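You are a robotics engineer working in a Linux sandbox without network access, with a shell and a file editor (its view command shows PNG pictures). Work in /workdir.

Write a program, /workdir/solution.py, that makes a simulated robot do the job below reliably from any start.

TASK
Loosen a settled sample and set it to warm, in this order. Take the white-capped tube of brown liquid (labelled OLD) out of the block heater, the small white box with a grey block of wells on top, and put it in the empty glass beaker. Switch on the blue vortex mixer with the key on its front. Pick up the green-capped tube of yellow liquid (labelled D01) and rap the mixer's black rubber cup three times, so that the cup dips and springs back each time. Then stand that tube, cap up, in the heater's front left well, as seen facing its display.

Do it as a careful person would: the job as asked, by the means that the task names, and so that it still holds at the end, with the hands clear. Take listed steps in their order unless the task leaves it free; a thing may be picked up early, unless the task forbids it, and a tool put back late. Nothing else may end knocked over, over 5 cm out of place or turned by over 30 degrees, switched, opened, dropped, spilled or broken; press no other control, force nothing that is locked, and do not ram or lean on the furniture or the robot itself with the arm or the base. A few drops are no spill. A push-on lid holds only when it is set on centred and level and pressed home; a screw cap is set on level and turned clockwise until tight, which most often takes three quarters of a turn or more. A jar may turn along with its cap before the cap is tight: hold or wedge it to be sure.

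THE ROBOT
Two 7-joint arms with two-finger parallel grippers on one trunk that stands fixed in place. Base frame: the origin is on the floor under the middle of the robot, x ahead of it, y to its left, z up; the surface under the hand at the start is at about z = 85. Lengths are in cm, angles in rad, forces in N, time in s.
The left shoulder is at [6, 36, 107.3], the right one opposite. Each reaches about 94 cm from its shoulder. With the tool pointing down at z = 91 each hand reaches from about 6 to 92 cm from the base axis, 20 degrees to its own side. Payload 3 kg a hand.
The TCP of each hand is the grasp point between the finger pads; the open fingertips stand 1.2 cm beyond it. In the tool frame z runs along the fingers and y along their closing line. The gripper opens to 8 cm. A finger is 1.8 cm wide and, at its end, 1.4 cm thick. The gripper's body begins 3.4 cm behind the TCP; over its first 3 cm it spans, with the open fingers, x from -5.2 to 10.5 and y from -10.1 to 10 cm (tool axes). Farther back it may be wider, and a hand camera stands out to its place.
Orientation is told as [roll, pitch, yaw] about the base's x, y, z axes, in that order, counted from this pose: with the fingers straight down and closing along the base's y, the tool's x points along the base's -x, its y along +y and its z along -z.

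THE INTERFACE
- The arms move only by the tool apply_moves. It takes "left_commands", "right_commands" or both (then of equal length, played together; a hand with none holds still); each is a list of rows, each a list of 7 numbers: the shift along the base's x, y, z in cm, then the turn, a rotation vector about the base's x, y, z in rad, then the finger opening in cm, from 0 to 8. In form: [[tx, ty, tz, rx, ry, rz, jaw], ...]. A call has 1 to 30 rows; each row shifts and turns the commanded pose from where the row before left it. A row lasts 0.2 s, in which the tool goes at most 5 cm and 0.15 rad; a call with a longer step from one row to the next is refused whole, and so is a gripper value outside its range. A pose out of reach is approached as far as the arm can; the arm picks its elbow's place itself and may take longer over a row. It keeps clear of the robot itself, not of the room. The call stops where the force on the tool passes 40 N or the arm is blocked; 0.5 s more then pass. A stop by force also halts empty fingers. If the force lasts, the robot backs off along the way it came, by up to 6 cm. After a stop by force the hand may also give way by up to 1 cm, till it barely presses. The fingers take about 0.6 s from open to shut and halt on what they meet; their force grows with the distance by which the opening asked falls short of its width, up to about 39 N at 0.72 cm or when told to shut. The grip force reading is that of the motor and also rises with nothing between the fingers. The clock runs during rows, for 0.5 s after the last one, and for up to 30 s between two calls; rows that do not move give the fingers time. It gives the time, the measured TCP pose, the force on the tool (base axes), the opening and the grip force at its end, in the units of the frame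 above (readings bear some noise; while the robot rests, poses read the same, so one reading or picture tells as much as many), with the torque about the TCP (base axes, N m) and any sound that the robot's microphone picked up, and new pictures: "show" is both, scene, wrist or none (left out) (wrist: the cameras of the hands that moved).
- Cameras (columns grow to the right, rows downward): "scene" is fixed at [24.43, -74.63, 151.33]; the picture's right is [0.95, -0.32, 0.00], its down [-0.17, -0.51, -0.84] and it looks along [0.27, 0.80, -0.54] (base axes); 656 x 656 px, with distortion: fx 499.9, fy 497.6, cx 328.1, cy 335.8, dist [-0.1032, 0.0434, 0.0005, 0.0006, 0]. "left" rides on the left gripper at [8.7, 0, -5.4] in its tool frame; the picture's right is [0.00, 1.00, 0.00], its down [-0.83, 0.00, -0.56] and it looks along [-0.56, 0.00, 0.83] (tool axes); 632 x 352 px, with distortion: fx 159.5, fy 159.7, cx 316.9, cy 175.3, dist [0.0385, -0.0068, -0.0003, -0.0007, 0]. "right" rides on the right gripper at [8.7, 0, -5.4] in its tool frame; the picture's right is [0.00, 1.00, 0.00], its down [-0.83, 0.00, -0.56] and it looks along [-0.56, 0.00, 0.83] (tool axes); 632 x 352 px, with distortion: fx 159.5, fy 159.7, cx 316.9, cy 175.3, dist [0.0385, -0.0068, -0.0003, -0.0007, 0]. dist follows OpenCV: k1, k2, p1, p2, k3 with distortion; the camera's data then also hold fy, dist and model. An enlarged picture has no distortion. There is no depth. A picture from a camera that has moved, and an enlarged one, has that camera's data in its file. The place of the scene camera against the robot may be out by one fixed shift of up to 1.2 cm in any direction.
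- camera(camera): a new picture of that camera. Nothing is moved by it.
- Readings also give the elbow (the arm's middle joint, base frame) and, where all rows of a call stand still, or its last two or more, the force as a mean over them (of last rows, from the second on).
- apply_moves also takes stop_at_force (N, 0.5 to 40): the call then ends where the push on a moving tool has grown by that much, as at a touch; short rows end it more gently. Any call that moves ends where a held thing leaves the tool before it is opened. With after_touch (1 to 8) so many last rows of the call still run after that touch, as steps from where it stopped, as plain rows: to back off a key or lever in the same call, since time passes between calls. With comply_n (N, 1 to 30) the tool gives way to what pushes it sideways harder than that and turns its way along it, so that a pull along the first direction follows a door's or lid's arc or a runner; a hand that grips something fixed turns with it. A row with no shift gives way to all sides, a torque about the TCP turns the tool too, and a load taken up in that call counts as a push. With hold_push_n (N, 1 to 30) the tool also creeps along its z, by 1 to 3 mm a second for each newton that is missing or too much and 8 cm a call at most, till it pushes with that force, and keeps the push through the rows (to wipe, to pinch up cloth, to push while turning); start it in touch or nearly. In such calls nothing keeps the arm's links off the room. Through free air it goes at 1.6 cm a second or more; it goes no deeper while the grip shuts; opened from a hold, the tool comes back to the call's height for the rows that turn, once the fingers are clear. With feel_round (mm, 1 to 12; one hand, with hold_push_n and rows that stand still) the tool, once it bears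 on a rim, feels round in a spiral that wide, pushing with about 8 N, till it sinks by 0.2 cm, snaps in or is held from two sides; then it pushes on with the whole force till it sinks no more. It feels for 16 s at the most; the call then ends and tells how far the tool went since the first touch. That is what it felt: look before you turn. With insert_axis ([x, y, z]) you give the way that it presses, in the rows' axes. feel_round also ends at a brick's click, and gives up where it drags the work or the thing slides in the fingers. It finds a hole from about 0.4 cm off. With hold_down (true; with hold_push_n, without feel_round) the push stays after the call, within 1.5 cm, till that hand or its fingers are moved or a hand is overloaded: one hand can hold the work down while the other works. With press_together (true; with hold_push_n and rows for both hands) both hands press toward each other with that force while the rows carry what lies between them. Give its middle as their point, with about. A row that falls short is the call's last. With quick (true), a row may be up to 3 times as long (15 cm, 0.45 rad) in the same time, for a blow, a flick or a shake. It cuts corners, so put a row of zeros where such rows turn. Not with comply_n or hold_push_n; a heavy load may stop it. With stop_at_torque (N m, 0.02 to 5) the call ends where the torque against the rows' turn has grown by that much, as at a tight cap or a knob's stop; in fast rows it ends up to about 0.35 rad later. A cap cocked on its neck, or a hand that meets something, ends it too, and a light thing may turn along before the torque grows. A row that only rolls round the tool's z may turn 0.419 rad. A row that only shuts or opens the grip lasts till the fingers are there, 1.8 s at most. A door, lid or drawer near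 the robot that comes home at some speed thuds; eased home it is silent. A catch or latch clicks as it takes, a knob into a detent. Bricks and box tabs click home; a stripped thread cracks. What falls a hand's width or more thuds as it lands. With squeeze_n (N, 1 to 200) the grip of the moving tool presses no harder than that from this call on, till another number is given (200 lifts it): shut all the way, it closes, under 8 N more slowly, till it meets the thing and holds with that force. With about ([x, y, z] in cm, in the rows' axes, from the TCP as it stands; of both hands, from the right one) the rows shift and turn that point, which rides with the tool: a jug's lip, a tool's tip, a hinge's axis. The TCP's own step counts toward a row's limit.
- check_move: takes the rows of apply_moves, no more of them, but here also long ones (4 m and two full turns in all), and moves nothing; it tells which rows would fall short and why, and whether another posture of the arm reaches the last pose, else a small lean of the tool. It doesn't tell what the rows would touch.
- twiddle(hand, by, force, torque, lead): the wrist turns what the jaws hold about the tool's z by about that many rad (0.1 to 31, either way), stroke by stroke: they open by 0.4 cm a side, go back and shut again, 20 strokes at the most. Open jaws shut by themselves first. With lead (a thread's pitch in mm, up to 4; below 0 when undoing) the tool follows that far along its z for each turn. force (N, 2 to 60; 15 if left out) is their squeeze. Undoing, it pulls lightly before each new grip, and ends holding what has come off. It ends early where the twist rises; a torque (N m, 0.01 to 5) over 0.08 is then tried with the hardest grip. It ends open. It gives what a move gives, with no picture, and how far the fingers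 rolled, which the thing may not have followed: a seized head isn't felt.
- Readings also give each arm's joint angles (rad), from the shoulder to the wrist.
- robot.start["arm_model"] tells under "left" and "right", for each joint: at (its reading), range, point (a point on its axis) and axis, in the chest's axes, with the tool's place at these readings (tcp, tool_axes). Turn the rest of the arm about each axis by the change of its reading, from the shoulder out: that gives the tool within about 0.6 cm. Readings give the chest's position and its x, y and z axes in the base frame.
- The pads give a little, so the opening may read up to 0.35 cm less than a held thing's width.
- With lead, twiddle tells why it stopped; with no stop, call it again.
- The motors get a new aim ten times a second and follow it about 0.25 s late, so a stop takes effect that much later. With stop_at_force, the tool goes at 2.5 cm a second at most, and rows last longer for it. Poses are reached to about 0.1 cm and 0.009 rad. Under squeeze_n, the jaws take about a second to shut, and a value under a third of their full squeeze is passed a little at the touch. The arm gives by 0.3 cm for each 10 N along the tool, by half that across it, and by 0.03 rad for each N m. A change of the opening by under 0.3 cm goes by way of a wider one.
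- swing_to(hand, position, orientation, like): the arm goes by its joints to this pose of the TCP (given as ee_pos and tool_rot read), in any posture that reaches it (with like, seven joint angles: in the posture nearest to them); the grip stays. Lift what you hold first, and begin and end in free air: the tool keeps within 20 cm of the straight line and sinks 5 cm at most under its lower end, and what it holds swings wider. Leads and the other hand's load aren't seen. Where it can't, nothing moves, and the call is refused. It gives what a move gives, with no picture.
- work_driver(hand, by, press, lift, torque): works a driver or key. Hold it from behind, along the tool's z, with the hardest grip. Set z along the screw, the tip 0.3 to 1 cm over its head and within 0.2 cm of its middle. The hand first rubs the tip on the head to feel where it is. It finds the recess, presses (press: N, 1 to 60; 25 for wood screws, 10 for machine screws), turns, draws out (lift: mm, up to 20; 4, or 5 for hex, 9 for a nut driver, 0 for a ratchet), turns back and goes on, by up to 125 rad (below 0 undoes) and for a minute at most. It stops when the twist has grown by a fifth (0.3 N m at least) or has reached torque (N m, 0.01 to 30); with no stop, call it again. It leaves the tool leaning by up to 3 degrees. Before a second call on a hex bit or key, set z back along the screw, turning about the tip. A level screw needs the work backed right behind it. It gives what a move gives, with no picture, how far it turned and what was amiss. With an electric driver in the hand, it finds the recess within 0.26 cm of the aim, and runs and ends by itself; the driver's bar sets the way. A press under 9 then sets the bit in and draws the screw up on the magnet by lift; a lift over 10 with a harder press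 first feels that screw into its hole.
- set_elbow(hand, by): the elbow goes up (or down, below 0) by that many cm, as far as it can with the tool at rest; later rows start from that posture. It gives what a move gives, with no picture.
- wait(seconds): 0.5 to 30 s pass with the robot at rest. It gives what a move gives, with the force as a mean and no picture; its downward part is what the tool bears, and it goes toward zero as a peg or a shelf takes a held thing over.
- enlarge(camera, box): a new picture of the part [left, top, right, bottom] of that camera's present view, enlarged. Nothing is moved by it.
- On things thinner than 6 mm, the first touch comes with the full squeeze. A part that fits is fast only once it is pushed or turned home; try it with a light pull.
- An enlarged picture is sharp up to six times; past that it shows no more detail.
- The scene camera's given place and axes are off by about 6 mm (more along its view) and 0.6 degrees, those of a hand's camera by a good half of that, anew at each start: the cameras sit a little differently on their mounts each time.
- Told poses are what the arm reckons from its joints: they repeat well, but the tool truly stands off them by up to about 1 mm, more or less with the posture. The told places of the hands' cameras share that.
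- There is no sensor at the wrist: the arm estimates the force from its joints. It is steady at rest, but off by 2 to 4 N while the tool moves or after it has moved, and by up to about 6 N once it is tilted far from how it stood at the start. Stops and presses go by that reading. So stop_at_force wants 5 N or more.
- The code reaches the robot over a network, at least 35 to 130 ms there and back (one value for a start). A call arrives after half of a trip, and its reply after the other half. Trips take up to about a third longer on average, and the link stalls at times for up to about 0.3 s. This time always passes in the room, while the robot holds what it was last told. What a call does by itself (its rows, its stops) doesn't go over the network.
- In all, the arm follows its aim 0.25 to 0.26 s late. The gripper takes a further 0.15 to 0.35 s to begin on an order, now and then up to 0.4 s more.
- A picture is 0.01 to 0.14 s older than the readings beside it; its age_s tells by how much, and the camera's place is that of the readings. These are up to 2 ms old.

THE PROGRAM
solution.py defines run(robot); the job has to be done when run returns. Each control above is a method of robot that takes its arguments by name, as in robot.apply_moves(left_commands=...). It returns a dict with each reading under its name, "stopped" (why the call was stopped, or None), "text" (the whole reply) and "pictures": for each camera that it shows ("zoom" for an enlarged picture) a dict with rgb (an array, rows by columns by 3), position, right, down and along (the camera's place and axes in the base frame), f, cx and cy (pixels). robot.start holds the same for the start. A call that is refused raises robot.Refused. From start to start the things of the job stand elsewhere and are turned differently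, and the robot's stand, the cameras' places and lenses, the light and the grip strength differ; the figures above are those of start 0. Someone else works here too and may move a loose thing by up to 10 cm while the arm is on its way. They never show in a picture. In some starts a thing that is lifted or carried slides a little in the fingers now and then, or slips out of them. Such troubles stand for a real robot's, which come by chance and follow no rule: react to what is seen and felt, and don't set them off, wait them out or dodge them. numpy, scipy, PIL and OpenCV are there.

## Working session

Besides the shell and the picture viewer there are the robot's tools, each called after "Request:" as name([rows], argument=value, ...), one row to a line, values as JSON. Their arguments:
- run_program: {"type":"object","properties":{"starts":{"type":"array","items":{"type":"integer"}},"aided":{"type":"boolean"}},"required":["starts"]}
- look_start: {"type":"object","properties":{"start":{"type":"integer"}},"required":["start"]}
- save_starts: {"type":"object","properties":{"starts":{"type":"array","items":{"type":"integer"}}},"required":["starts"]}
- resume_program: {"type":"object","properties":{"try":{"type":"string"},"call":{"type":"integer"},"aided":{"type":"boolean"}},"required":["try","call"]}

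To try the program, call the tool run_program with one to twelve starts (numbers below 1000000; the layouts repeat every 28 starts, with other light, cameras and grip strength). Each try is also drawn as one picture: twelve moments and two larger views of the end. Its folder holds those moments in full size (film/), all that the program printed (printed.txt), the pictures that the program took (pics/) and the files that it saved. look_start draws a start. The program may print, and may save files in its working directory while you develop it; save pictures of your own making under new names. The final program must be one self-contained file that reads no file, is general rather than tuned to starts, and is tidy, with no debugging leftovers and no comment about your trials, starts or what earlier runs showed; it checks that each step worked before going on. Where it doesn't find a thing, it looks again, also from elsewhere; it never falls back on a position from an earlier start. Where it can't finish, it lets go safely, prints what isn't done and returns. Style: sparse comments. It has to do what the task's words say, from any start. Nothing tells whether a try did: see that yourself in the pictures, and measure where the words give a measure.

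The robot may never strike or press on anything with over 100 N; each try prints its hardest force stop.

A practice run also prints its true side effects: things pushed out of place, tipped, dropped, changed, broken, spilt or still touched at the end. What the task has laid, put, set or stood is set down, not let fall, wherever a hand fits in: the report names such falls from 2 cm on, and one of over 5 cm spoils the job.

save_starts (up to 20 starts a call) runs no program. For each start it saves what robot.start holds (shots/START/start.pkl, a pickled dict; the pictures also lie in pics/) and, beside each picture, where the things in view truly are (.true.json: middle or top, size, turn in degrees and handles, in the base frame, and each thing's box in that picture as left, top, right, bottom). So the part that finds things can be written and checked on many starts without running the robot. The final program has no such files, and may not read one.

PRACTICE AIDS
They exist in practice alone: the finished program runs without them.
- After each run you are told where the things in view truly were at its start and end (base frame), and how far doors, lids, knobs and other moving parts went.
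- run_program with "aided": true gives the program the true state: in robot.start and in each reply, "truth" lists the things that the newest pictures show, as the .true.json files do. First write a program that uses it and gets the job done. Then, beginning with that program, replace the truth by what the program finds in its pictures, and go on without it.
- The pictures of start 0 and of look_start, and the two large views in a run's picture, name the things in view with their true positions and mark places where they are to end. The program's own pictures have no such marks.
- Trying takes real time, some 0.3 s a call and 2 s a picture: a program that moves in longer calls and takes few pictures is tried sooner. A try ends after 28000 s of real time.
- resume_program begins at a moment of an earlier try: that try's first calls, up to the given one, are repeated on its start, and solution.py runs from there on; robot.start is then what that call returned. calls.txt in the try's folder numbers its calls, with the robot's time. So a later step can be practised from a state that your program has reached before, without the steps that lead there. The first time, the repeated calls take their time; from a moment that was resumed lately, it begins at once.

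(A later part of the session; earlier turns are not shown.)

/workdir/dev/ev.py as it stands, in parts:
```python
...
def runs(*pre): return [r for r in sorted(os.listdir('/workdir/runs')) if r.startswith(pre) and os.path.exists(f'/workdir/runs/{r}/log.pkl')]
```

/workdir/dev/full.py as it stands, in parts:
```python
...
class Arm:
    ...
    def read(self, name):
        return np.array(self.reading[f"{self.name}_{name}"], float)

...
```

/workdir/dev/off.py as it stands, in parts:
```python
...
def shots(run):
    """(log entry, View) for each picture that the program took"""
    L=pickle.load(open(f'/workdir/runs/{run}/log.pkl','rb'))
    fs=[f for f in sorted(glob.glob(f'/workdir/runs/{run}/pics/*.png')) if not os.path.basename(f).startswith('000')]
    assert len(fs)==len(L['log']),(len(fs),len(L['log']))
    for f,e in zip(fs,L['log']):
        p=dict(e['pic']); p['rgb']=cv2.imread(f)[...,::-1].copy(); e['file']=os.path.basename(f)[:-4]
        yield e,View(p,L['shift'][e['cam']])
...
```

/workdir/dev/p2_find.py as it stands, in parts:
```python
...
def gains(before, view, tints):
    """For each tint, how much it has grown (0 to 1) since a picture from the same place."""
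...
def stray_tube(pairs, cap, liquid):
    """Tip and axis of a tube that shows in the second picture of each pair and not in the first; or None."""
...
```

```bash
cd /workdir/dev; cat dbg.py; echo ------; cat drop.py; echo ------; cat drop_look.py; echo ------; cat off.py; echo -----; cat ev.py | head -40; echo ----; cat rep.py; echo; cat sl.py; cat flip.py; ls ../runs/016_start1018; ls ../runs/016_start1018/pics | head -60
```

```text
# ---- development harness ----
import pickle as _pk, traceback as _tb, inspect as _ins
_LOG=[]; _TXT=[]
def _note(*a): _TXT.append(' '.join(str(np.round(np.asarray(x,float),2).tolist()) if isinstance(x,(np.ndarray,float,np.floating)) else str(x) for x in a))
class _Spy:
    def __init__(s,r): s.r=r; s.start=r.start; s.Refused=r.Refused; s.n=0
    def __getattr__(s,name):
        f=getattr(s.r,name)
        def call(**k):
            who=[x.function for x in _ins.stack(0)[1:6] if x.function not in('play','move','<genexpr>','<listcomp>')]
            out=f(**k); s.n+=1
            if name in('camera','enlarge'):
                p=list(out['pictures'].values())[0]
                _LOG.append(dict(n=s.n,who=who,cam=k['camera'],pic={a:b for a,b in p.items() if a!='rgb'},truth=out.get('truth')))
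                _note(s.n,name,who[:3])
            elif name=='apply_moves':
                h='left' if 'left_commands' in k else 'right'
                _note(s.n,out['time_s'],h[0],who[:3],len(k[h+'_commands']),out[h+'_ee_pos'],'F',out[h+'_wrist_force'],'o',out[h+'_opening'],out[h+'_finger_force'],out.get('heard') or '',out['stopped'] or '',out['text'][out['text'].find('chest axes'):].split('\n')[1:] if not out['stopped'] and not out.get('heard') else '')
            return out
        return call
def _wrap(name):
    f=globals()[name]
    def g(*a,**k):
        r=f(*a,**k); _note('   ',name,'->',*(r if isinstance(r,tuple) else [r])); return r
    globals()[name]=g
for _n in ('fit_outlines','mount_shift','fit_wells','fit_heater','fit_mixer','fit_cup','lamp_lit','fit_cap','fit_held_tube','fit_beaker'): _wrap(_n)
_ch=cheapest
def cheapest(o,w):
    r=_ch(o,w); _note('    plan',w,*[x.name if isinstance(x,Arm) else x.axis if isinstance(x,Hold) else np.r_[x[0],Rotation.from_matrix(x[1]@DOWN).as_euler('xyz',degrees=True)] if isinstance(x,tuple) else x for x in r]); return r
_run=run
_J=Job.__init__
def _init(s,r): _J(s,r); globals()['_job']=s
Job.__init__=_init
def run(robot):
    try: _run(_Spy(robot))
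    except Exception: print(_tb.format_exc()[-900:])
    finally:
        _note('at',_job.at)
        open('log.txt','w').write('\n'.join(_TXT)); _pk.dump(dict(log=_LOG,shift={a.name:a.shift for a in _job.arms},at=_job.at,others=_job.others),open('log.pkl','wb'))
------

# ---- practice only: lets the tube go somewhere on its way ----
_play=Arm.play; _S={'n':0,'done':0}
def _dropping(arm,rows,**o):
    rng=np.random.default_rng(int(abs(arm.robot.start['left_ee_pos'][0])*1e4))
    which=rng.integers(2); leg=rng.choice(['grasp','travel','travel','travel']); nth=rng.integers(2); frac=rng.uniform(0.3,0.95)
    if 'FORCE' in globals(): which,leg=FORCE(which,leg)
    who=[x.function for x in _ins.stack(0)[1:8]]
    if arm.hold and not _S['done'] and (len(_job.done)>0)==bool(which) and leg in who and len(rows)>3:
        _S['n']+=1
        if leg=='grasp' or not which or _S['n']>nth:
            _S['done']=1; k=max(int(frac*len(rows)),1); hold=arm.hold; arm.hold=None
            _play(arm,rows[:k]); arm.jaw=2.6; _play(arm,[np.zeros(6)]); _note('DROP',which,leg,arm.pose[0],arm.reading.get('heard')); print('DROP',['OLD','D01'][which],leg,np.round(arm.pose[0]))
            arm.jaw=0.0; arm.hold=hold; return _play(arm,[np.zeros(6)])
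    return _play(arm,rows,**o)
Arm.play=_dropping
------
_work=Job.work
def _w(s):
    try: _work(s)
    except Dropped:
        arm=[a for a in s.arms if a.jaw==0 and a.pose[0][2]<120][0]; arm.jaw=8.0
        s.park(arm); arm=s.arms[0]; arm.jaw=8.0
        for v in s.before:
            arm.go(tool_pose(v.picture),step=4); arm.look()
Job.work=_w
------
import sys,pickle,numpy as np
sys.path.insert(0,'/workdir/dev')
from full import *
np.set_printoptions(precision=2,suppress=True,linewidth=160)
class R:
    def __init__(s,n): s.start=pickle.load(open(f'/workdir/shots/{n%28}/start.pkl','rb'))
def load(run):
    n=int(run.split('start')[1]); L=pickle.load(open(f'/workdir/runs/{run}/log.pkl','rb'))
    j=Job(R(n)); j.at=L['at']; j.others=L['others']; return j,L
import json,glob,cv2
def pic(run,name):
    d=json.load(open(f'/workdir/runs/{run}/pics/{name}.json')); d['rgb']=cv2.imread(f'/workdir/runs/{run}/pics/{name}.png')[...,::-1].copy(); return d
import os
def truth0(n):
    T={}
    for f in glob.glob(f'/workdir/shots/{n%28}/pics/*.true.json')+glob.glob(f'/workdir/shots/{n%28}/*.true.json'):
        d=json.load(open(f))
        for t in (d if isinstance(d,list) else d.get('things',[])): T.setdefault(t['name'],t)
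    return T
OFF={2:(5,15),27:(5,15),8:(0,-5),18:(0,-5),23:(0,-5),26:(0,-5),10:(5,5),21:(5,5),11:(0,10),13:(0,10),19:(5,0),20:(0,20),24:(15,15)}
def true_at(run):
    d=np.array([*OFF.get(int(run.split('start')[1])%28,(0,0)),0.0])
    return dict(heater=d+[77,-26,0],mixer=d+[78,-8.5,0],tube=d+[46.1,5.8,0])
def shots(run):
    """(log entry, View) for each picture that the program took"""
    L=pickle.load(open(f'/workdir/runs/{run}/log.pkl','rb'))
    fs=[f for f in sorted(glob.glob(f'/workdir/runs/{run}/pics/*.png')) if not os.path.basename(f).startswith('000')]
    assert len(fs)==len(L['log']),(len(fs),len(L['log']))
    for f,e in zip(fs,L['log']):
        p=dict(e['pic']); p['rgb']=cv2.imread(f)[...,::-1].copy(); e['file']=os.path.basename(f)[:-4]
        yield e,View(p,L['shift'][e['cam']])
def overlay(v,parts,k=1,gain=1.0,label=''):
    im=cv2.resize(np.clip(v.picture['rgb']*gain,0,255).astype(np.uint8)[...,::-1],None,fx=k,fy=k,interpolation=cv2.INTER_CUBIC).copy()
    for p in parts:
        uv=(v.project(p)+0.5)*k-0.5
        cv2.polylines(im,[np.round((cv2.convexHull(uv.astype(np.float32)) if len(uv)>2 else uv+[[-1,0],[1,0]])*8).astype(np.int32)],True,(0,0,255),1,cv2.LINE_AA,3)
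    im=im[::-1,::-1].copy(); cv2.putText(im,label,(4,18),0,0.6,(0,255,255),2); return im
from mont import mont
def tr(e,name):
    m=[t for t in (e['truth'] or []) if t['name']==name]
    return m[0] if m else None
def true_hold(e,v,name='test tube'):
    t=tr(e,name); cap=min([c for c in e['truth'] if c['name']=='tube cap'] or [t],key=lambda c:np.linalg.norm(np.subtract(c['centre'],t['centre'])))
    if cap is t or np.linalg.norm(np.subtract(cap['centre'],t['centre']))>6: return None
    ax=unit(np.subtract(cap['centre'],t['centre'])); tip=np.array(t['centre'])-5.9*ax
    p,R=tool_pose(v.picture); return (tip-p)@R, ax@R
-----
from off import *
import full
last=[None]; _f=full.fit_outlines
def _g(*a,**k):
    r=_f(*a,**k); last[0]=r; return r
full.fit_outlines=_g
def runs(*pre): return [r for r in sorted(os.listdir('/workdir/runs')) if r.startswith(pre) and os.path.exists(f'/workdir/runs/{r}/log.pkl')]
----
import sys,glob,re
for d in sorted(glob.glob('/workdir/runs/%s_*'%sys.argv[1])):
    print('==',d.split('/')[-1]); out=[]
    for l in open(d+'/log.txt'):
        l=l.rstrip().replace("'",'')
        if 'plan' in l[:10] and ('carry' in l or 'key' in l or 'cup' in l): out.append(re.sub(r'\s+',' ',l.replace('plan','').replace('reach the','').replace('to both the cup and the well','')))
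        elif '-> None' in l: out.append('!'+l.split()[0])
        elif 'stopped in' in l or 'ended' in l: out.append('STOP:'+l[:60]+l[l.find('stopped'):][:90])
        elif 'thud' in l: out.append('THUD:'+l[:70])
        elif 'click' in l: out.append('click')
    print(' |'.join(out))

import sys,glob,re,numpy as np
for d in sorted(glob.glob('/workdir/runs/%s*'%sys.argv[1])):
    o=[d.split('/')[-1]]; L=open(d+'/log.txt').read().split('\n')
    for l in L:
        if 'fit_held_tube -> [' in l:
            a,b=[np.array(eval(x)) for x in re.findall(r'\[.*?\]',l)]; o.append('%.2f/%.0f'%(-a@b/np.linalg.norm(b),np.degrees(np.arctan2(-b[0],-b[2]))))
    z=[l for l in L if "'lower', 'put_in_beaker'" in l]
    if z: o.append('beaker z '+re.findall(r'\[[-\d., ]*\]',z[-1])[0].split(',')[-1][:-1]+(' stop' if 'stopped' in z[-1] else ''))
    z=[l for l in L if "'lower', 'stand_in_well'" in l]
    if z: o.append('well z '+re.findall(r'\[[-\d., ]*\]',z[-1])[0].split(',')[-1][:-1]+(' stop' if 'stopped' in z[-1] else ''))
    print(*o)
import sys,numpy as np
from PIL import Image
out,cols,scale=sys.argv[1],int(sys.argv[2]),float(sys.argv[3])
ims=[Image.open(f).convert('RGB') for f in sys.argv[4:]]
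ims=[i if 'scene' in f or 'film' in f else i.rotate(180) for i,f in zip(ims,sys.argv[4:])]
ims=[i.resize((int(i.width*scale),int(i.height*scale))) for i in ims]
w=max(i.width for i in ims);h=max(i.height for i in ims)
M=Image.new('RGB',(w*cols,h*((len(ims)+cols-1)//cols)))
for k,i in enumerate(ims): M.paste(i,(k%cols*w,k//cols*h))
M.save(out)
calls.txt
film
film.png
log.pkl
log.txt
pics
printed.txt
solution.py
000_left.json
000_left.png
000_right.json
000_right.png
000_scene.json
000_scene.png
004_zoom.json
004_zoom.png
007_left.json
007_left.png
013_zoom.json
013_zoom.png
015_right.json
015_right.png
016_zoom.json
016_zoom.png
017_zoom.json
017_zoom.png
018_zoom.json
018_zoom.png
019_zoom.json
019_zoom.png
020_zoom.json
020_zoom.png
023_right.json
023_right.png
025_right.json
025_right.png
028_right.json
028_right.png
031_zoom.json
031_zoom.png
044_right.json
044_right.png
047_right.json
047_right.png
049_right.json
049_right.png
052_right.json
052_right.png
```

```bash
cd /workdir/dev; cat > s1.py <<'E'
from ev import *
import time
ims=[]
for run in runs('016'):
    S=list(shots(run))
    bef=[v for e,v in S if e['who'][:2]==['look','survey'] and e['cam']=='right'][-4:]
    aft=[(e,v) for e,v in S if '_w' in e['who']]
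    if len(aft)<4: print(run,'no after'); continue
    which=open(f'/workdir/runs/{run}/printed.txt').read()
    old='DROP OLD' in which
    t=time.time()
    r=stray_tube(list(zip(bef,[v for e,v in aft])),*(("white","brown") if old else ("green","yellow")))
    dt=time.time()-t
    T={}
    for e,v in aft:
        for x in e['truth'] or []:
            if 'tube' in x['name']: T[(x['name'],tuple(np.round(x['centre'])))]=x
    if r is None: print(run,old,None); continue
    tip,ax,sc=r
    mid=tip+5.9*ax; top=tip+11.4*ax
    near=sorted(T.values(),key=lambda x:np.linalg.norm(x['centre']-mid))[:2]
    print(run,'OLD' if old else 'D01','mid',mid,'top',top,'ax',ax,'score %.2f'%sc,'t %.1f'%dt,[(x['name'],x['centre']) for x in near])
E
python3 s1.py
```

```text
016_start1011 D01 mid [48.35  3.51 92.56] top [45.7   6.   96.68] ax [-0.48  0.45  0.75] score 2.33 t 1.3 [('test tube', [46.2, 5.8, 91.2]), ('tube cap', [46.2, 5.7, 96.7])]
016_start1012 OLD mid [ 56.55 -24.68 103.48] top [ 53.52 -23.85 108.  ] ax [-0.55  0.15  0.82] score 2.45 t 1.1 [('tube cap', [59.5, -35.6, 96.4]), ('waste tube', [59.5, -35.6, 90.9])]
016_start1013 OLD mid [ 59.39 -33.21 100.6 ] top [ 57.95 -37.87 103.15] ax [-0.26 -0.85  0.46] score 2.42 t 1.1 [('waste tube', [77.9, -22.4, 98.5]), ('tube cap', [77.6, -22.1, 104.0])]
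016_start1014 OLD mid [ 55.28 -24.46 104.84] top [ 51.7 -24.7 109. ] ax [-0.65 -0.04  0.76] score 2.47 t 1.1 [('tube cap', [59.2, -10.1, 96.4]), ('waste tube', [59.2, -10.1, 90.9])]
016_start1015 OLD mid [ 56.55 -24.72 103.53] top [ 53.53 -24.   108.07] ax [-0.55  0.13  0.83] score 2.39 t 1.1 [('waste tube', [51.6, -41.6, 102.0]), ('tube cap', [51.4, -41.4, 107.5])]
016_start1016 D01 mid [ 57.04 -58.03  95.92] top [ 62.45 -58.43  95.  ] ax [ 0.98 -0.07 -0.17] score 2.00 t 1.1 [('tube cap', [52.2, -34.6, 96.8]), ('waste tube', [52.2, -34.6, 91.3])]
016_start1017 OLD mid [ 59.76 -33.49 100.65] top [ 58.45 -38.1  103.35] ax [-0.24 -0.84  0.49] score 2.40 t 1.1 [('waste tube', [77.9, -22.4, 98.5]), ('tube cap', [77.7, -22.2, 104.0])]
016_start1018 OLD mid [ 59.11 -47.34  97.71] top [ 59.   -44.03 102.1 ] ax [-0.02  0.6   0.8 ] score 2.68 t 1.1 [('waste tube', [69.3, -15.2, 85.9]), ('dummy tube', [87.6, -24.5, 98.5])]
016_start1019 OLD mid [ 50.84 -42.52  99.  ] top [ 47.67 -45.77 102.1 ] ax [-0.58 -0.59  0.56] score 2.91 t 1.1 [('tube cap', [54.1, -12.9, 86.1]), ('waste tube', [59.6, -13.1, 85.9])]
016_start1020 OLD mid [ 50.19 -48.18 100.51] top [ 45.7  -45.77 102.58] ax [-0.82  0.44  0.38] score 2.38 t 1.1 [('tube cap', [77.5, -22.8, 104.0]), ('dummy tube', [82.6, -29.5, 98.5])]
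016_start1021 D01 mid [ 56.91 -43.57  95.22] top [ 62.28 -44.08  94.15] ax [ 0.98 -0.09 -0.19] score 2.54 t 1.2 [('tube cap', [53.7, -15.2, 96.8]), ('waste tube', [53.7, -15.2, 91.3])]
016_start1022 D01 mid [48.12  3.8  92.76] top [45.33  5.25 97.27] ax [-0.51  0.26  0.82] score 2.44 t 1.1 [('test tube', [46.1, 5.8, 91.2]), ('tube cap', [46.1, 5.8, 96.7])]
```

```bash
cd /workdir/dev; cat > s2.py <<'E'
from ev import *
import sys
run=sys.argv[1]
S=list(shots(run))
bef=[v for e,v in S if e['who'][:2]==['look','survey'] and e['cam']=='right'][-4:]
aft=[v for e,v in S if '_w' in e['who']]
old='DROP OLD' in open(f'/workdir/runs/{run}/printed.txt').read()
rows=[]
for b,a in zip(bef,aft):
    print(b.place,a.place,b.axes[2],a.axes[2])
    g=gains(b,a,(("white","brown") if old else ("green","yellow"))+("dark",))
    G=(np.stack(g,-1)*255).astype(np.uint8)
    rows.append(np.hstack([b.picture['rgb'][::-1,::-1],a.picture['rgb'][::-1,::-1],G[::-1,::-1]]))
cv2.imwrite('m.png',np.vstack(rows)[...,::-1])
E
python3 s2.py 016_start1019
```

```text
[ 29.82 -30.23 125.23] [ 32.6   20.41 132.78] [ 0.81 -0.   -0.59] [-0.02 -0.   -1.  ]Traceback (most recent call last):
  File "/workdir/dev/s2.py", line 13, in <module>
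    rows.append(np.hstack([b.picture['rgb'][::-1,::-1],a.picture['rgb'][::-1,::-1],G[::-1,::-1]]))
                ~~~~~~~~~^^^^^^^^^^^^^^^^^^^^^^^^^^^^^^^^^^^^^^^^^^^^^^^^^^^^^^^^^^^^^^^^^^^^^^^^
    return _nx.concatenate(arrs, 1, dtype=dtype, casting=casting)
           ~~~~~~~~~~~~~~~^^^^^^^^^^^^^^^^^^^^^^^^^^^^^^^^^^^^^^^
ValueError: all the input array dimensions except for the concatenation axis must match exactly, but along dimension 0, the array at index 0 has size 352 and the array at index 1 has size 351
```

View /workdir/dev/m.png

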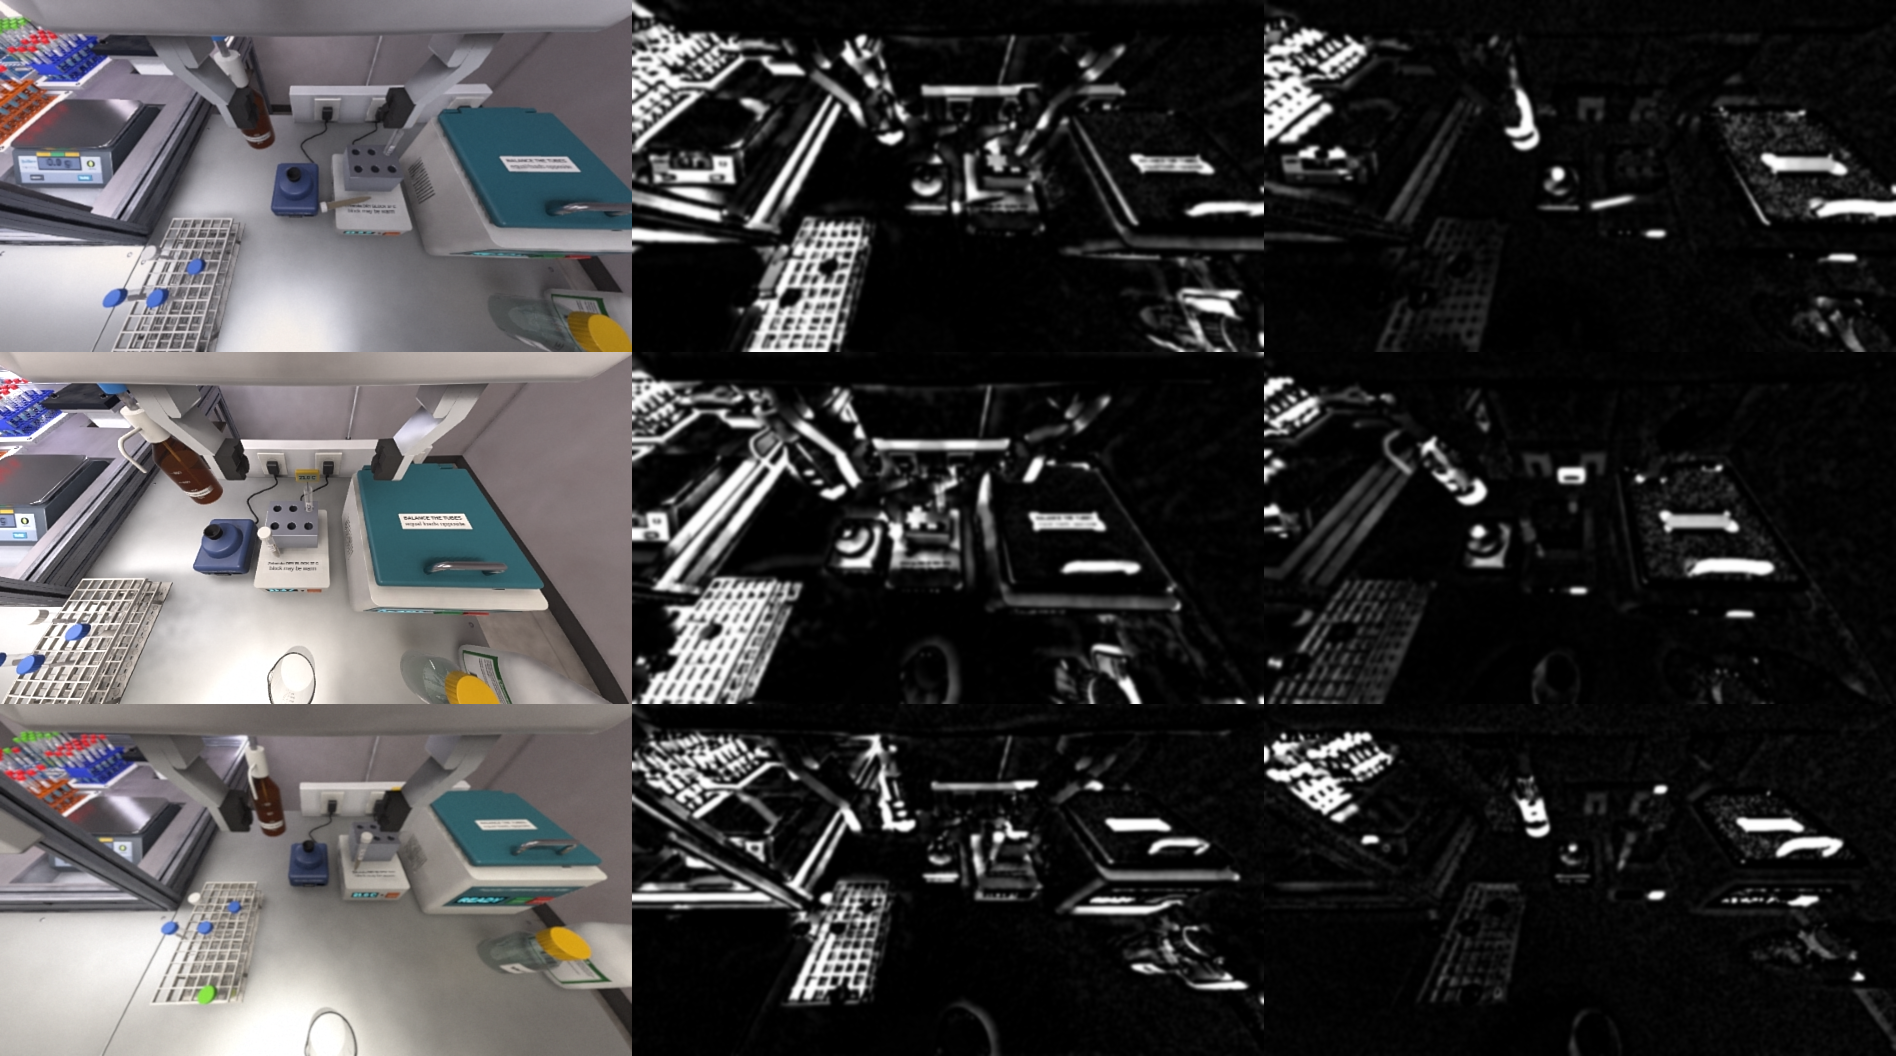

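```bash
cd /workdir/dev; sed -i "s/if '_w' in e\['who'\]\]/if e['who'][:2]==['look','_w']]/" s1.py s2.py; python3 s1.py; python3 s2.py 016_start1019
```

```text
016_start1011 D01 mid [71.84 -6.9  86.66] top [ 70.75 -12.18  87.77] ax [-0.2  -0.96  0.2 ] score 0.89 t 1.3 [('empty tube', [60.0, 5.8, 91.2]), ('tube cap', [60.0, 5.8, 96.7])]
016_start1012 OLD mid [ 59.24 -35.62  91.19] top [ 59.52 -35.5   96.68] ax [0.05 0.02 1.  ] score 1.76 t 1.2 [('waste tube', [59.5, -35.6, 90.9]), ('tube cap', [59.5, -35.6, 96.4])]
016_start1013 OLD mid [107.62  11.27 108.32] top [104.17   7.53 110.4 ] ax [-0.63 -0.68  0.38] score 0.58 t 1.2 [('tube cap', [77.6, -22.1, 104.0]), ('waste tube', [77.9, -22.4, 98.5])]
016_start1014 OLD mid [ 58.98 -10.39  91.98] top [ 59.07 -10.52  97.48] ax [ 0.02 -0.02  1.  ] score 2.09 t 1.2 [('waste tube', [59.2, -10.1, 90.9]), ('tube cap', [59.2, -10.1, 96.4])]
016_start1015 no after
016_start1016 D01 mid [61.92 -5.94 91.01] top [62.1  -5.72 96.5 ] ax [0.03 0.04 1.  ] score 2.44 t 1.3 [('test tube', [62.1, -6.3, 90.9]), ('tube cap', [62.1, -6.3, 96.4])]
016_start1017 OLD mid [ 65.25 -22.6   90.28] top [ 61.47 -23.05  94.25] ax [-0.69 -0.08  0.72] score 0.48 t 1.2 [('waste tube', [77.9, -22.4, 98.5]), ('tube cap', [77.7, -22.2, 104.0])]
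016_start1018 OLD mid [ 68.95 -15.19  85.96] top [68.58 -9.77 86.85] ax [-0.07  0.98  0.16] score 2.24 t 1.2 [('waste tube', [69.3, -15.2, 85.9]), ('tube cap', [69.2, -9.7, 86.1])]
016_start1019 OLD mid [ 59.08 -12.93  86.05] top [ 53.63 -12.65  86.72] ax [-0.99  0.05  0.12] score 2.43 t 1.1 [('waste tube', [59.6, -13.1, 85.9]), ('tube cap', [54.1, -12.9, 86.1])]
016_start1020 OLD mid [ 80.51 -25.6  101.55] top [ 76.42 -23.52 104.58] ax [-0.74  0.38  0.55] score 0.56 t 1.2 [('tube cap', [77.5, -22.8, 104.0]), ('waste tube', [77.9, -22.6, 98.5])]
016_start1021 D01 mid [59.4   9.89 91.  ] top [59.6  10.57 96.45] ax [0.04 0.12 0.99] score 1.99 t 1.2 [('test tube', [59.3, 9.8, 90.9]), ('tube cap', [59.3, 9.8, 96.4])]
016_start1022 D01 mid [ 77.54 -16.97  91.25] top [ 77.73 -17.    96.75] ax [ 0.03 -0.01  1.  ] score 2.07 t 1.2 [('test tube', [77.6, -17.0, 90.9]), ('tube cap', [77.6, -17.0, 96.4])]
[ 29.82 -30.23 125.23] [ 29.89 -30.07 125.24] [ 0.81 -0.   -0.59] [ 0.81 -0.01 -0.59]
[ 58.46 -36.22 129.86] [ 58.56 -36.3  129.74] [ 0.41  0.   -0.91] [ 0.41  0.01 -0.91]
[ 58.27   1.28 126.03] [ 58.24   1.22 126.09] [ 0.58 -0.49 -0.65] [ 0.58 -0.5  -0.65]
[ 31.98  -5.33 125.13] [ 32.02  -5.22 125.08] [ 0.81  0.   -0.58] [ 0.81  0.   -0.58]
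```

View /workdir/dev/m.png

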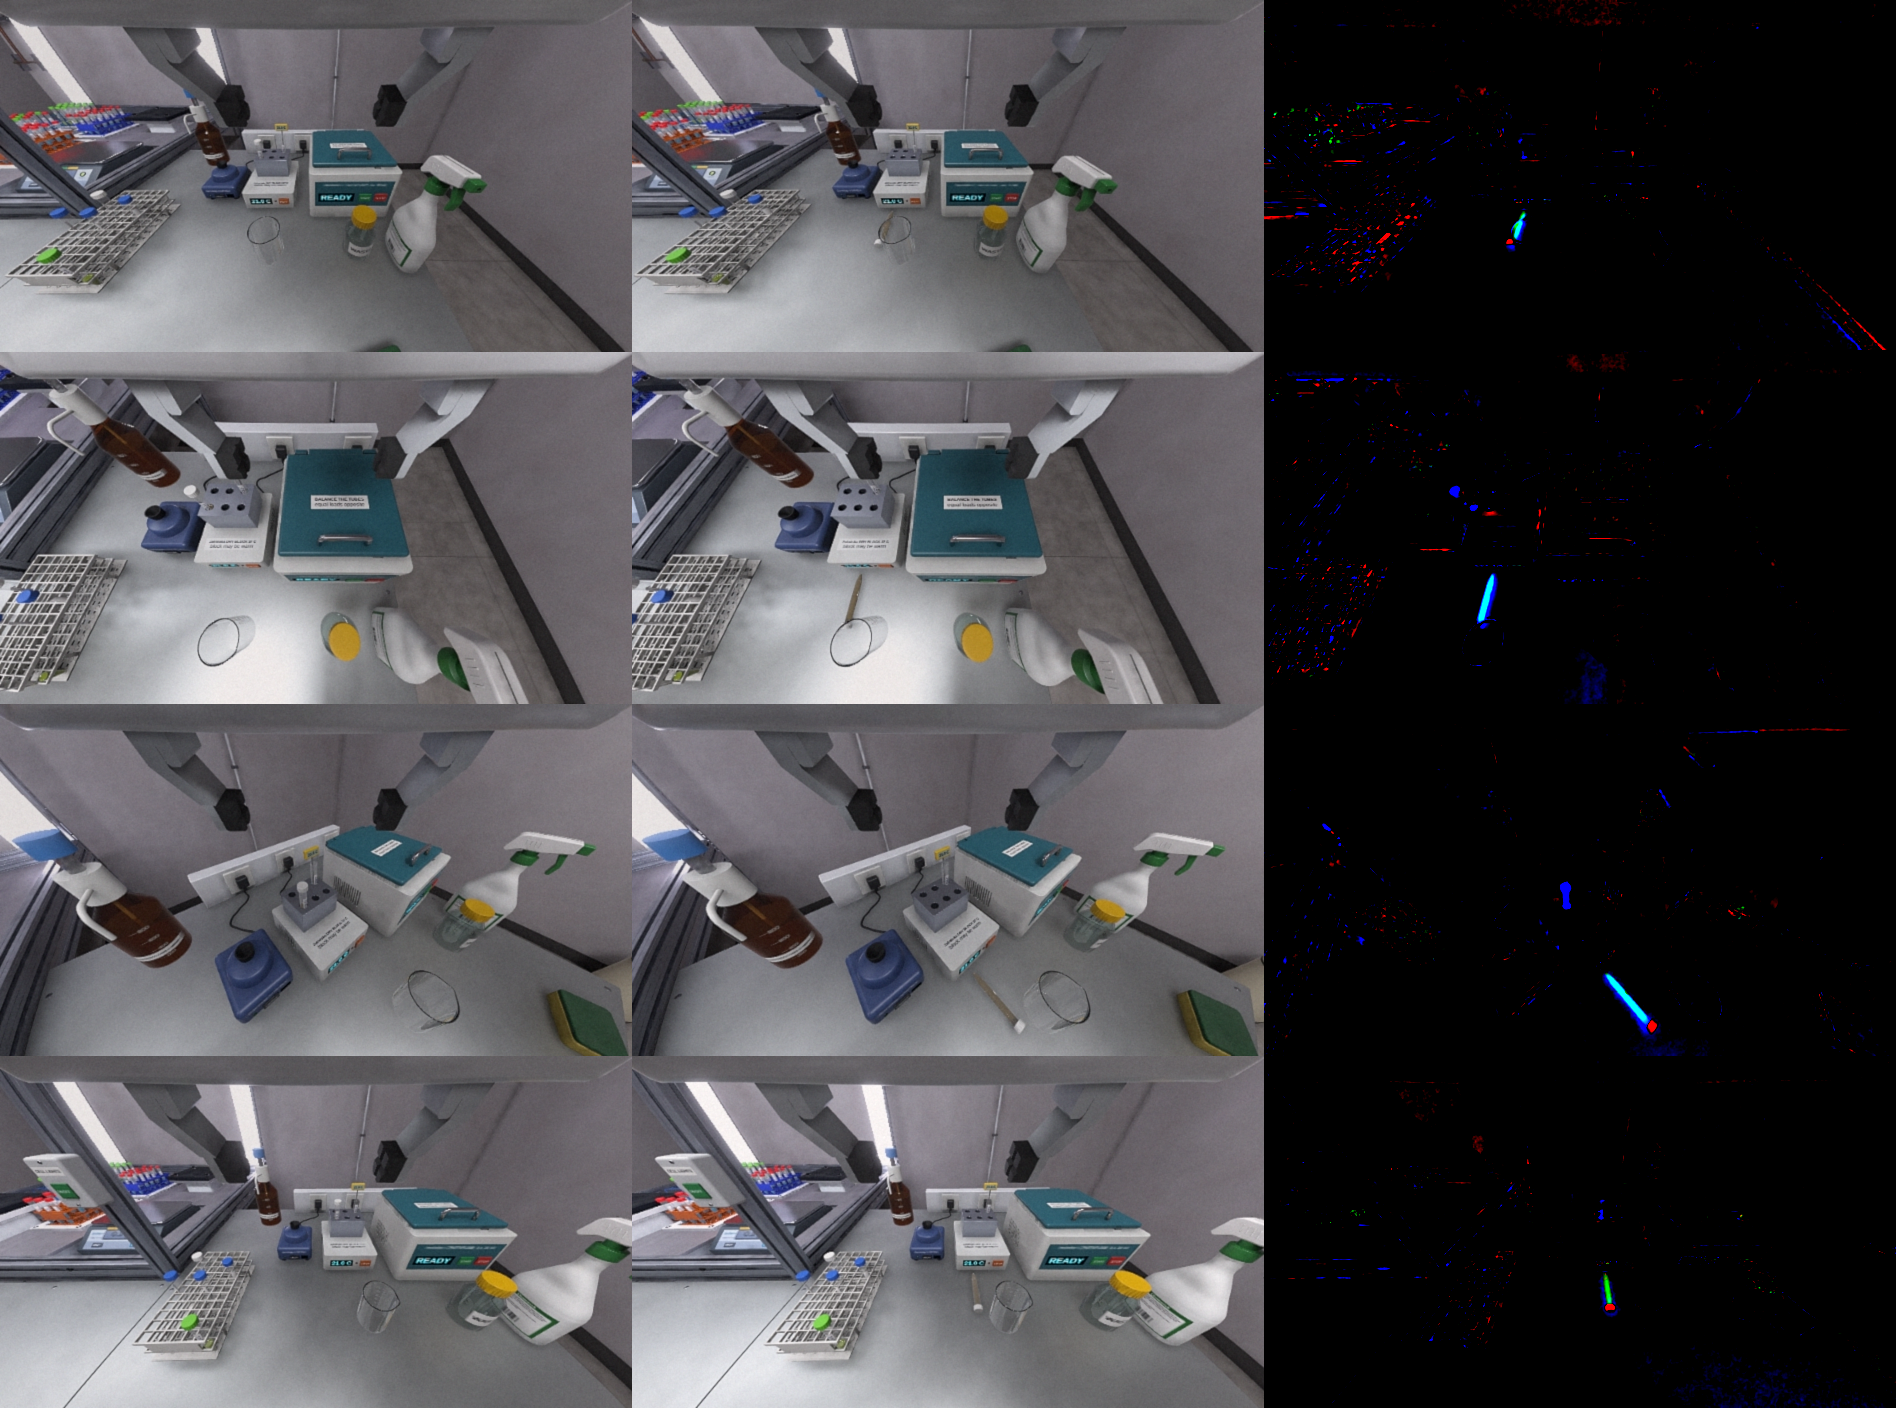

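```bash
cd /workdir/dev; cat > s3.py <<'E'
from ev import *
a=[];b=[]
for run in runs('014'):
    S=list(shots(run))
    z=[v for e,v in S if e['who'][:2]==['zoom','put_in_beaker']]
    if z: a.append(cv2.resize(z[-1].picture['rgb'][::-1,::-1,::-1],(380,300)))
    z=[v for e,v in S if e['who'][:2]==['zoom','stand_in_well']]
    if z: b.append(cv2.resize(z[-1].picture['rgb'][::-1,::-1,::-1],(380,300)))
b+= [b[0]*0]*(10-len(b))
cv2.imwrite('m.png',np.vstack([np.hstack(x) for x in (a[:5],a[5:],b[:5],b[5:])]))
E
python3 s3.py
```

```text
(no output)
```

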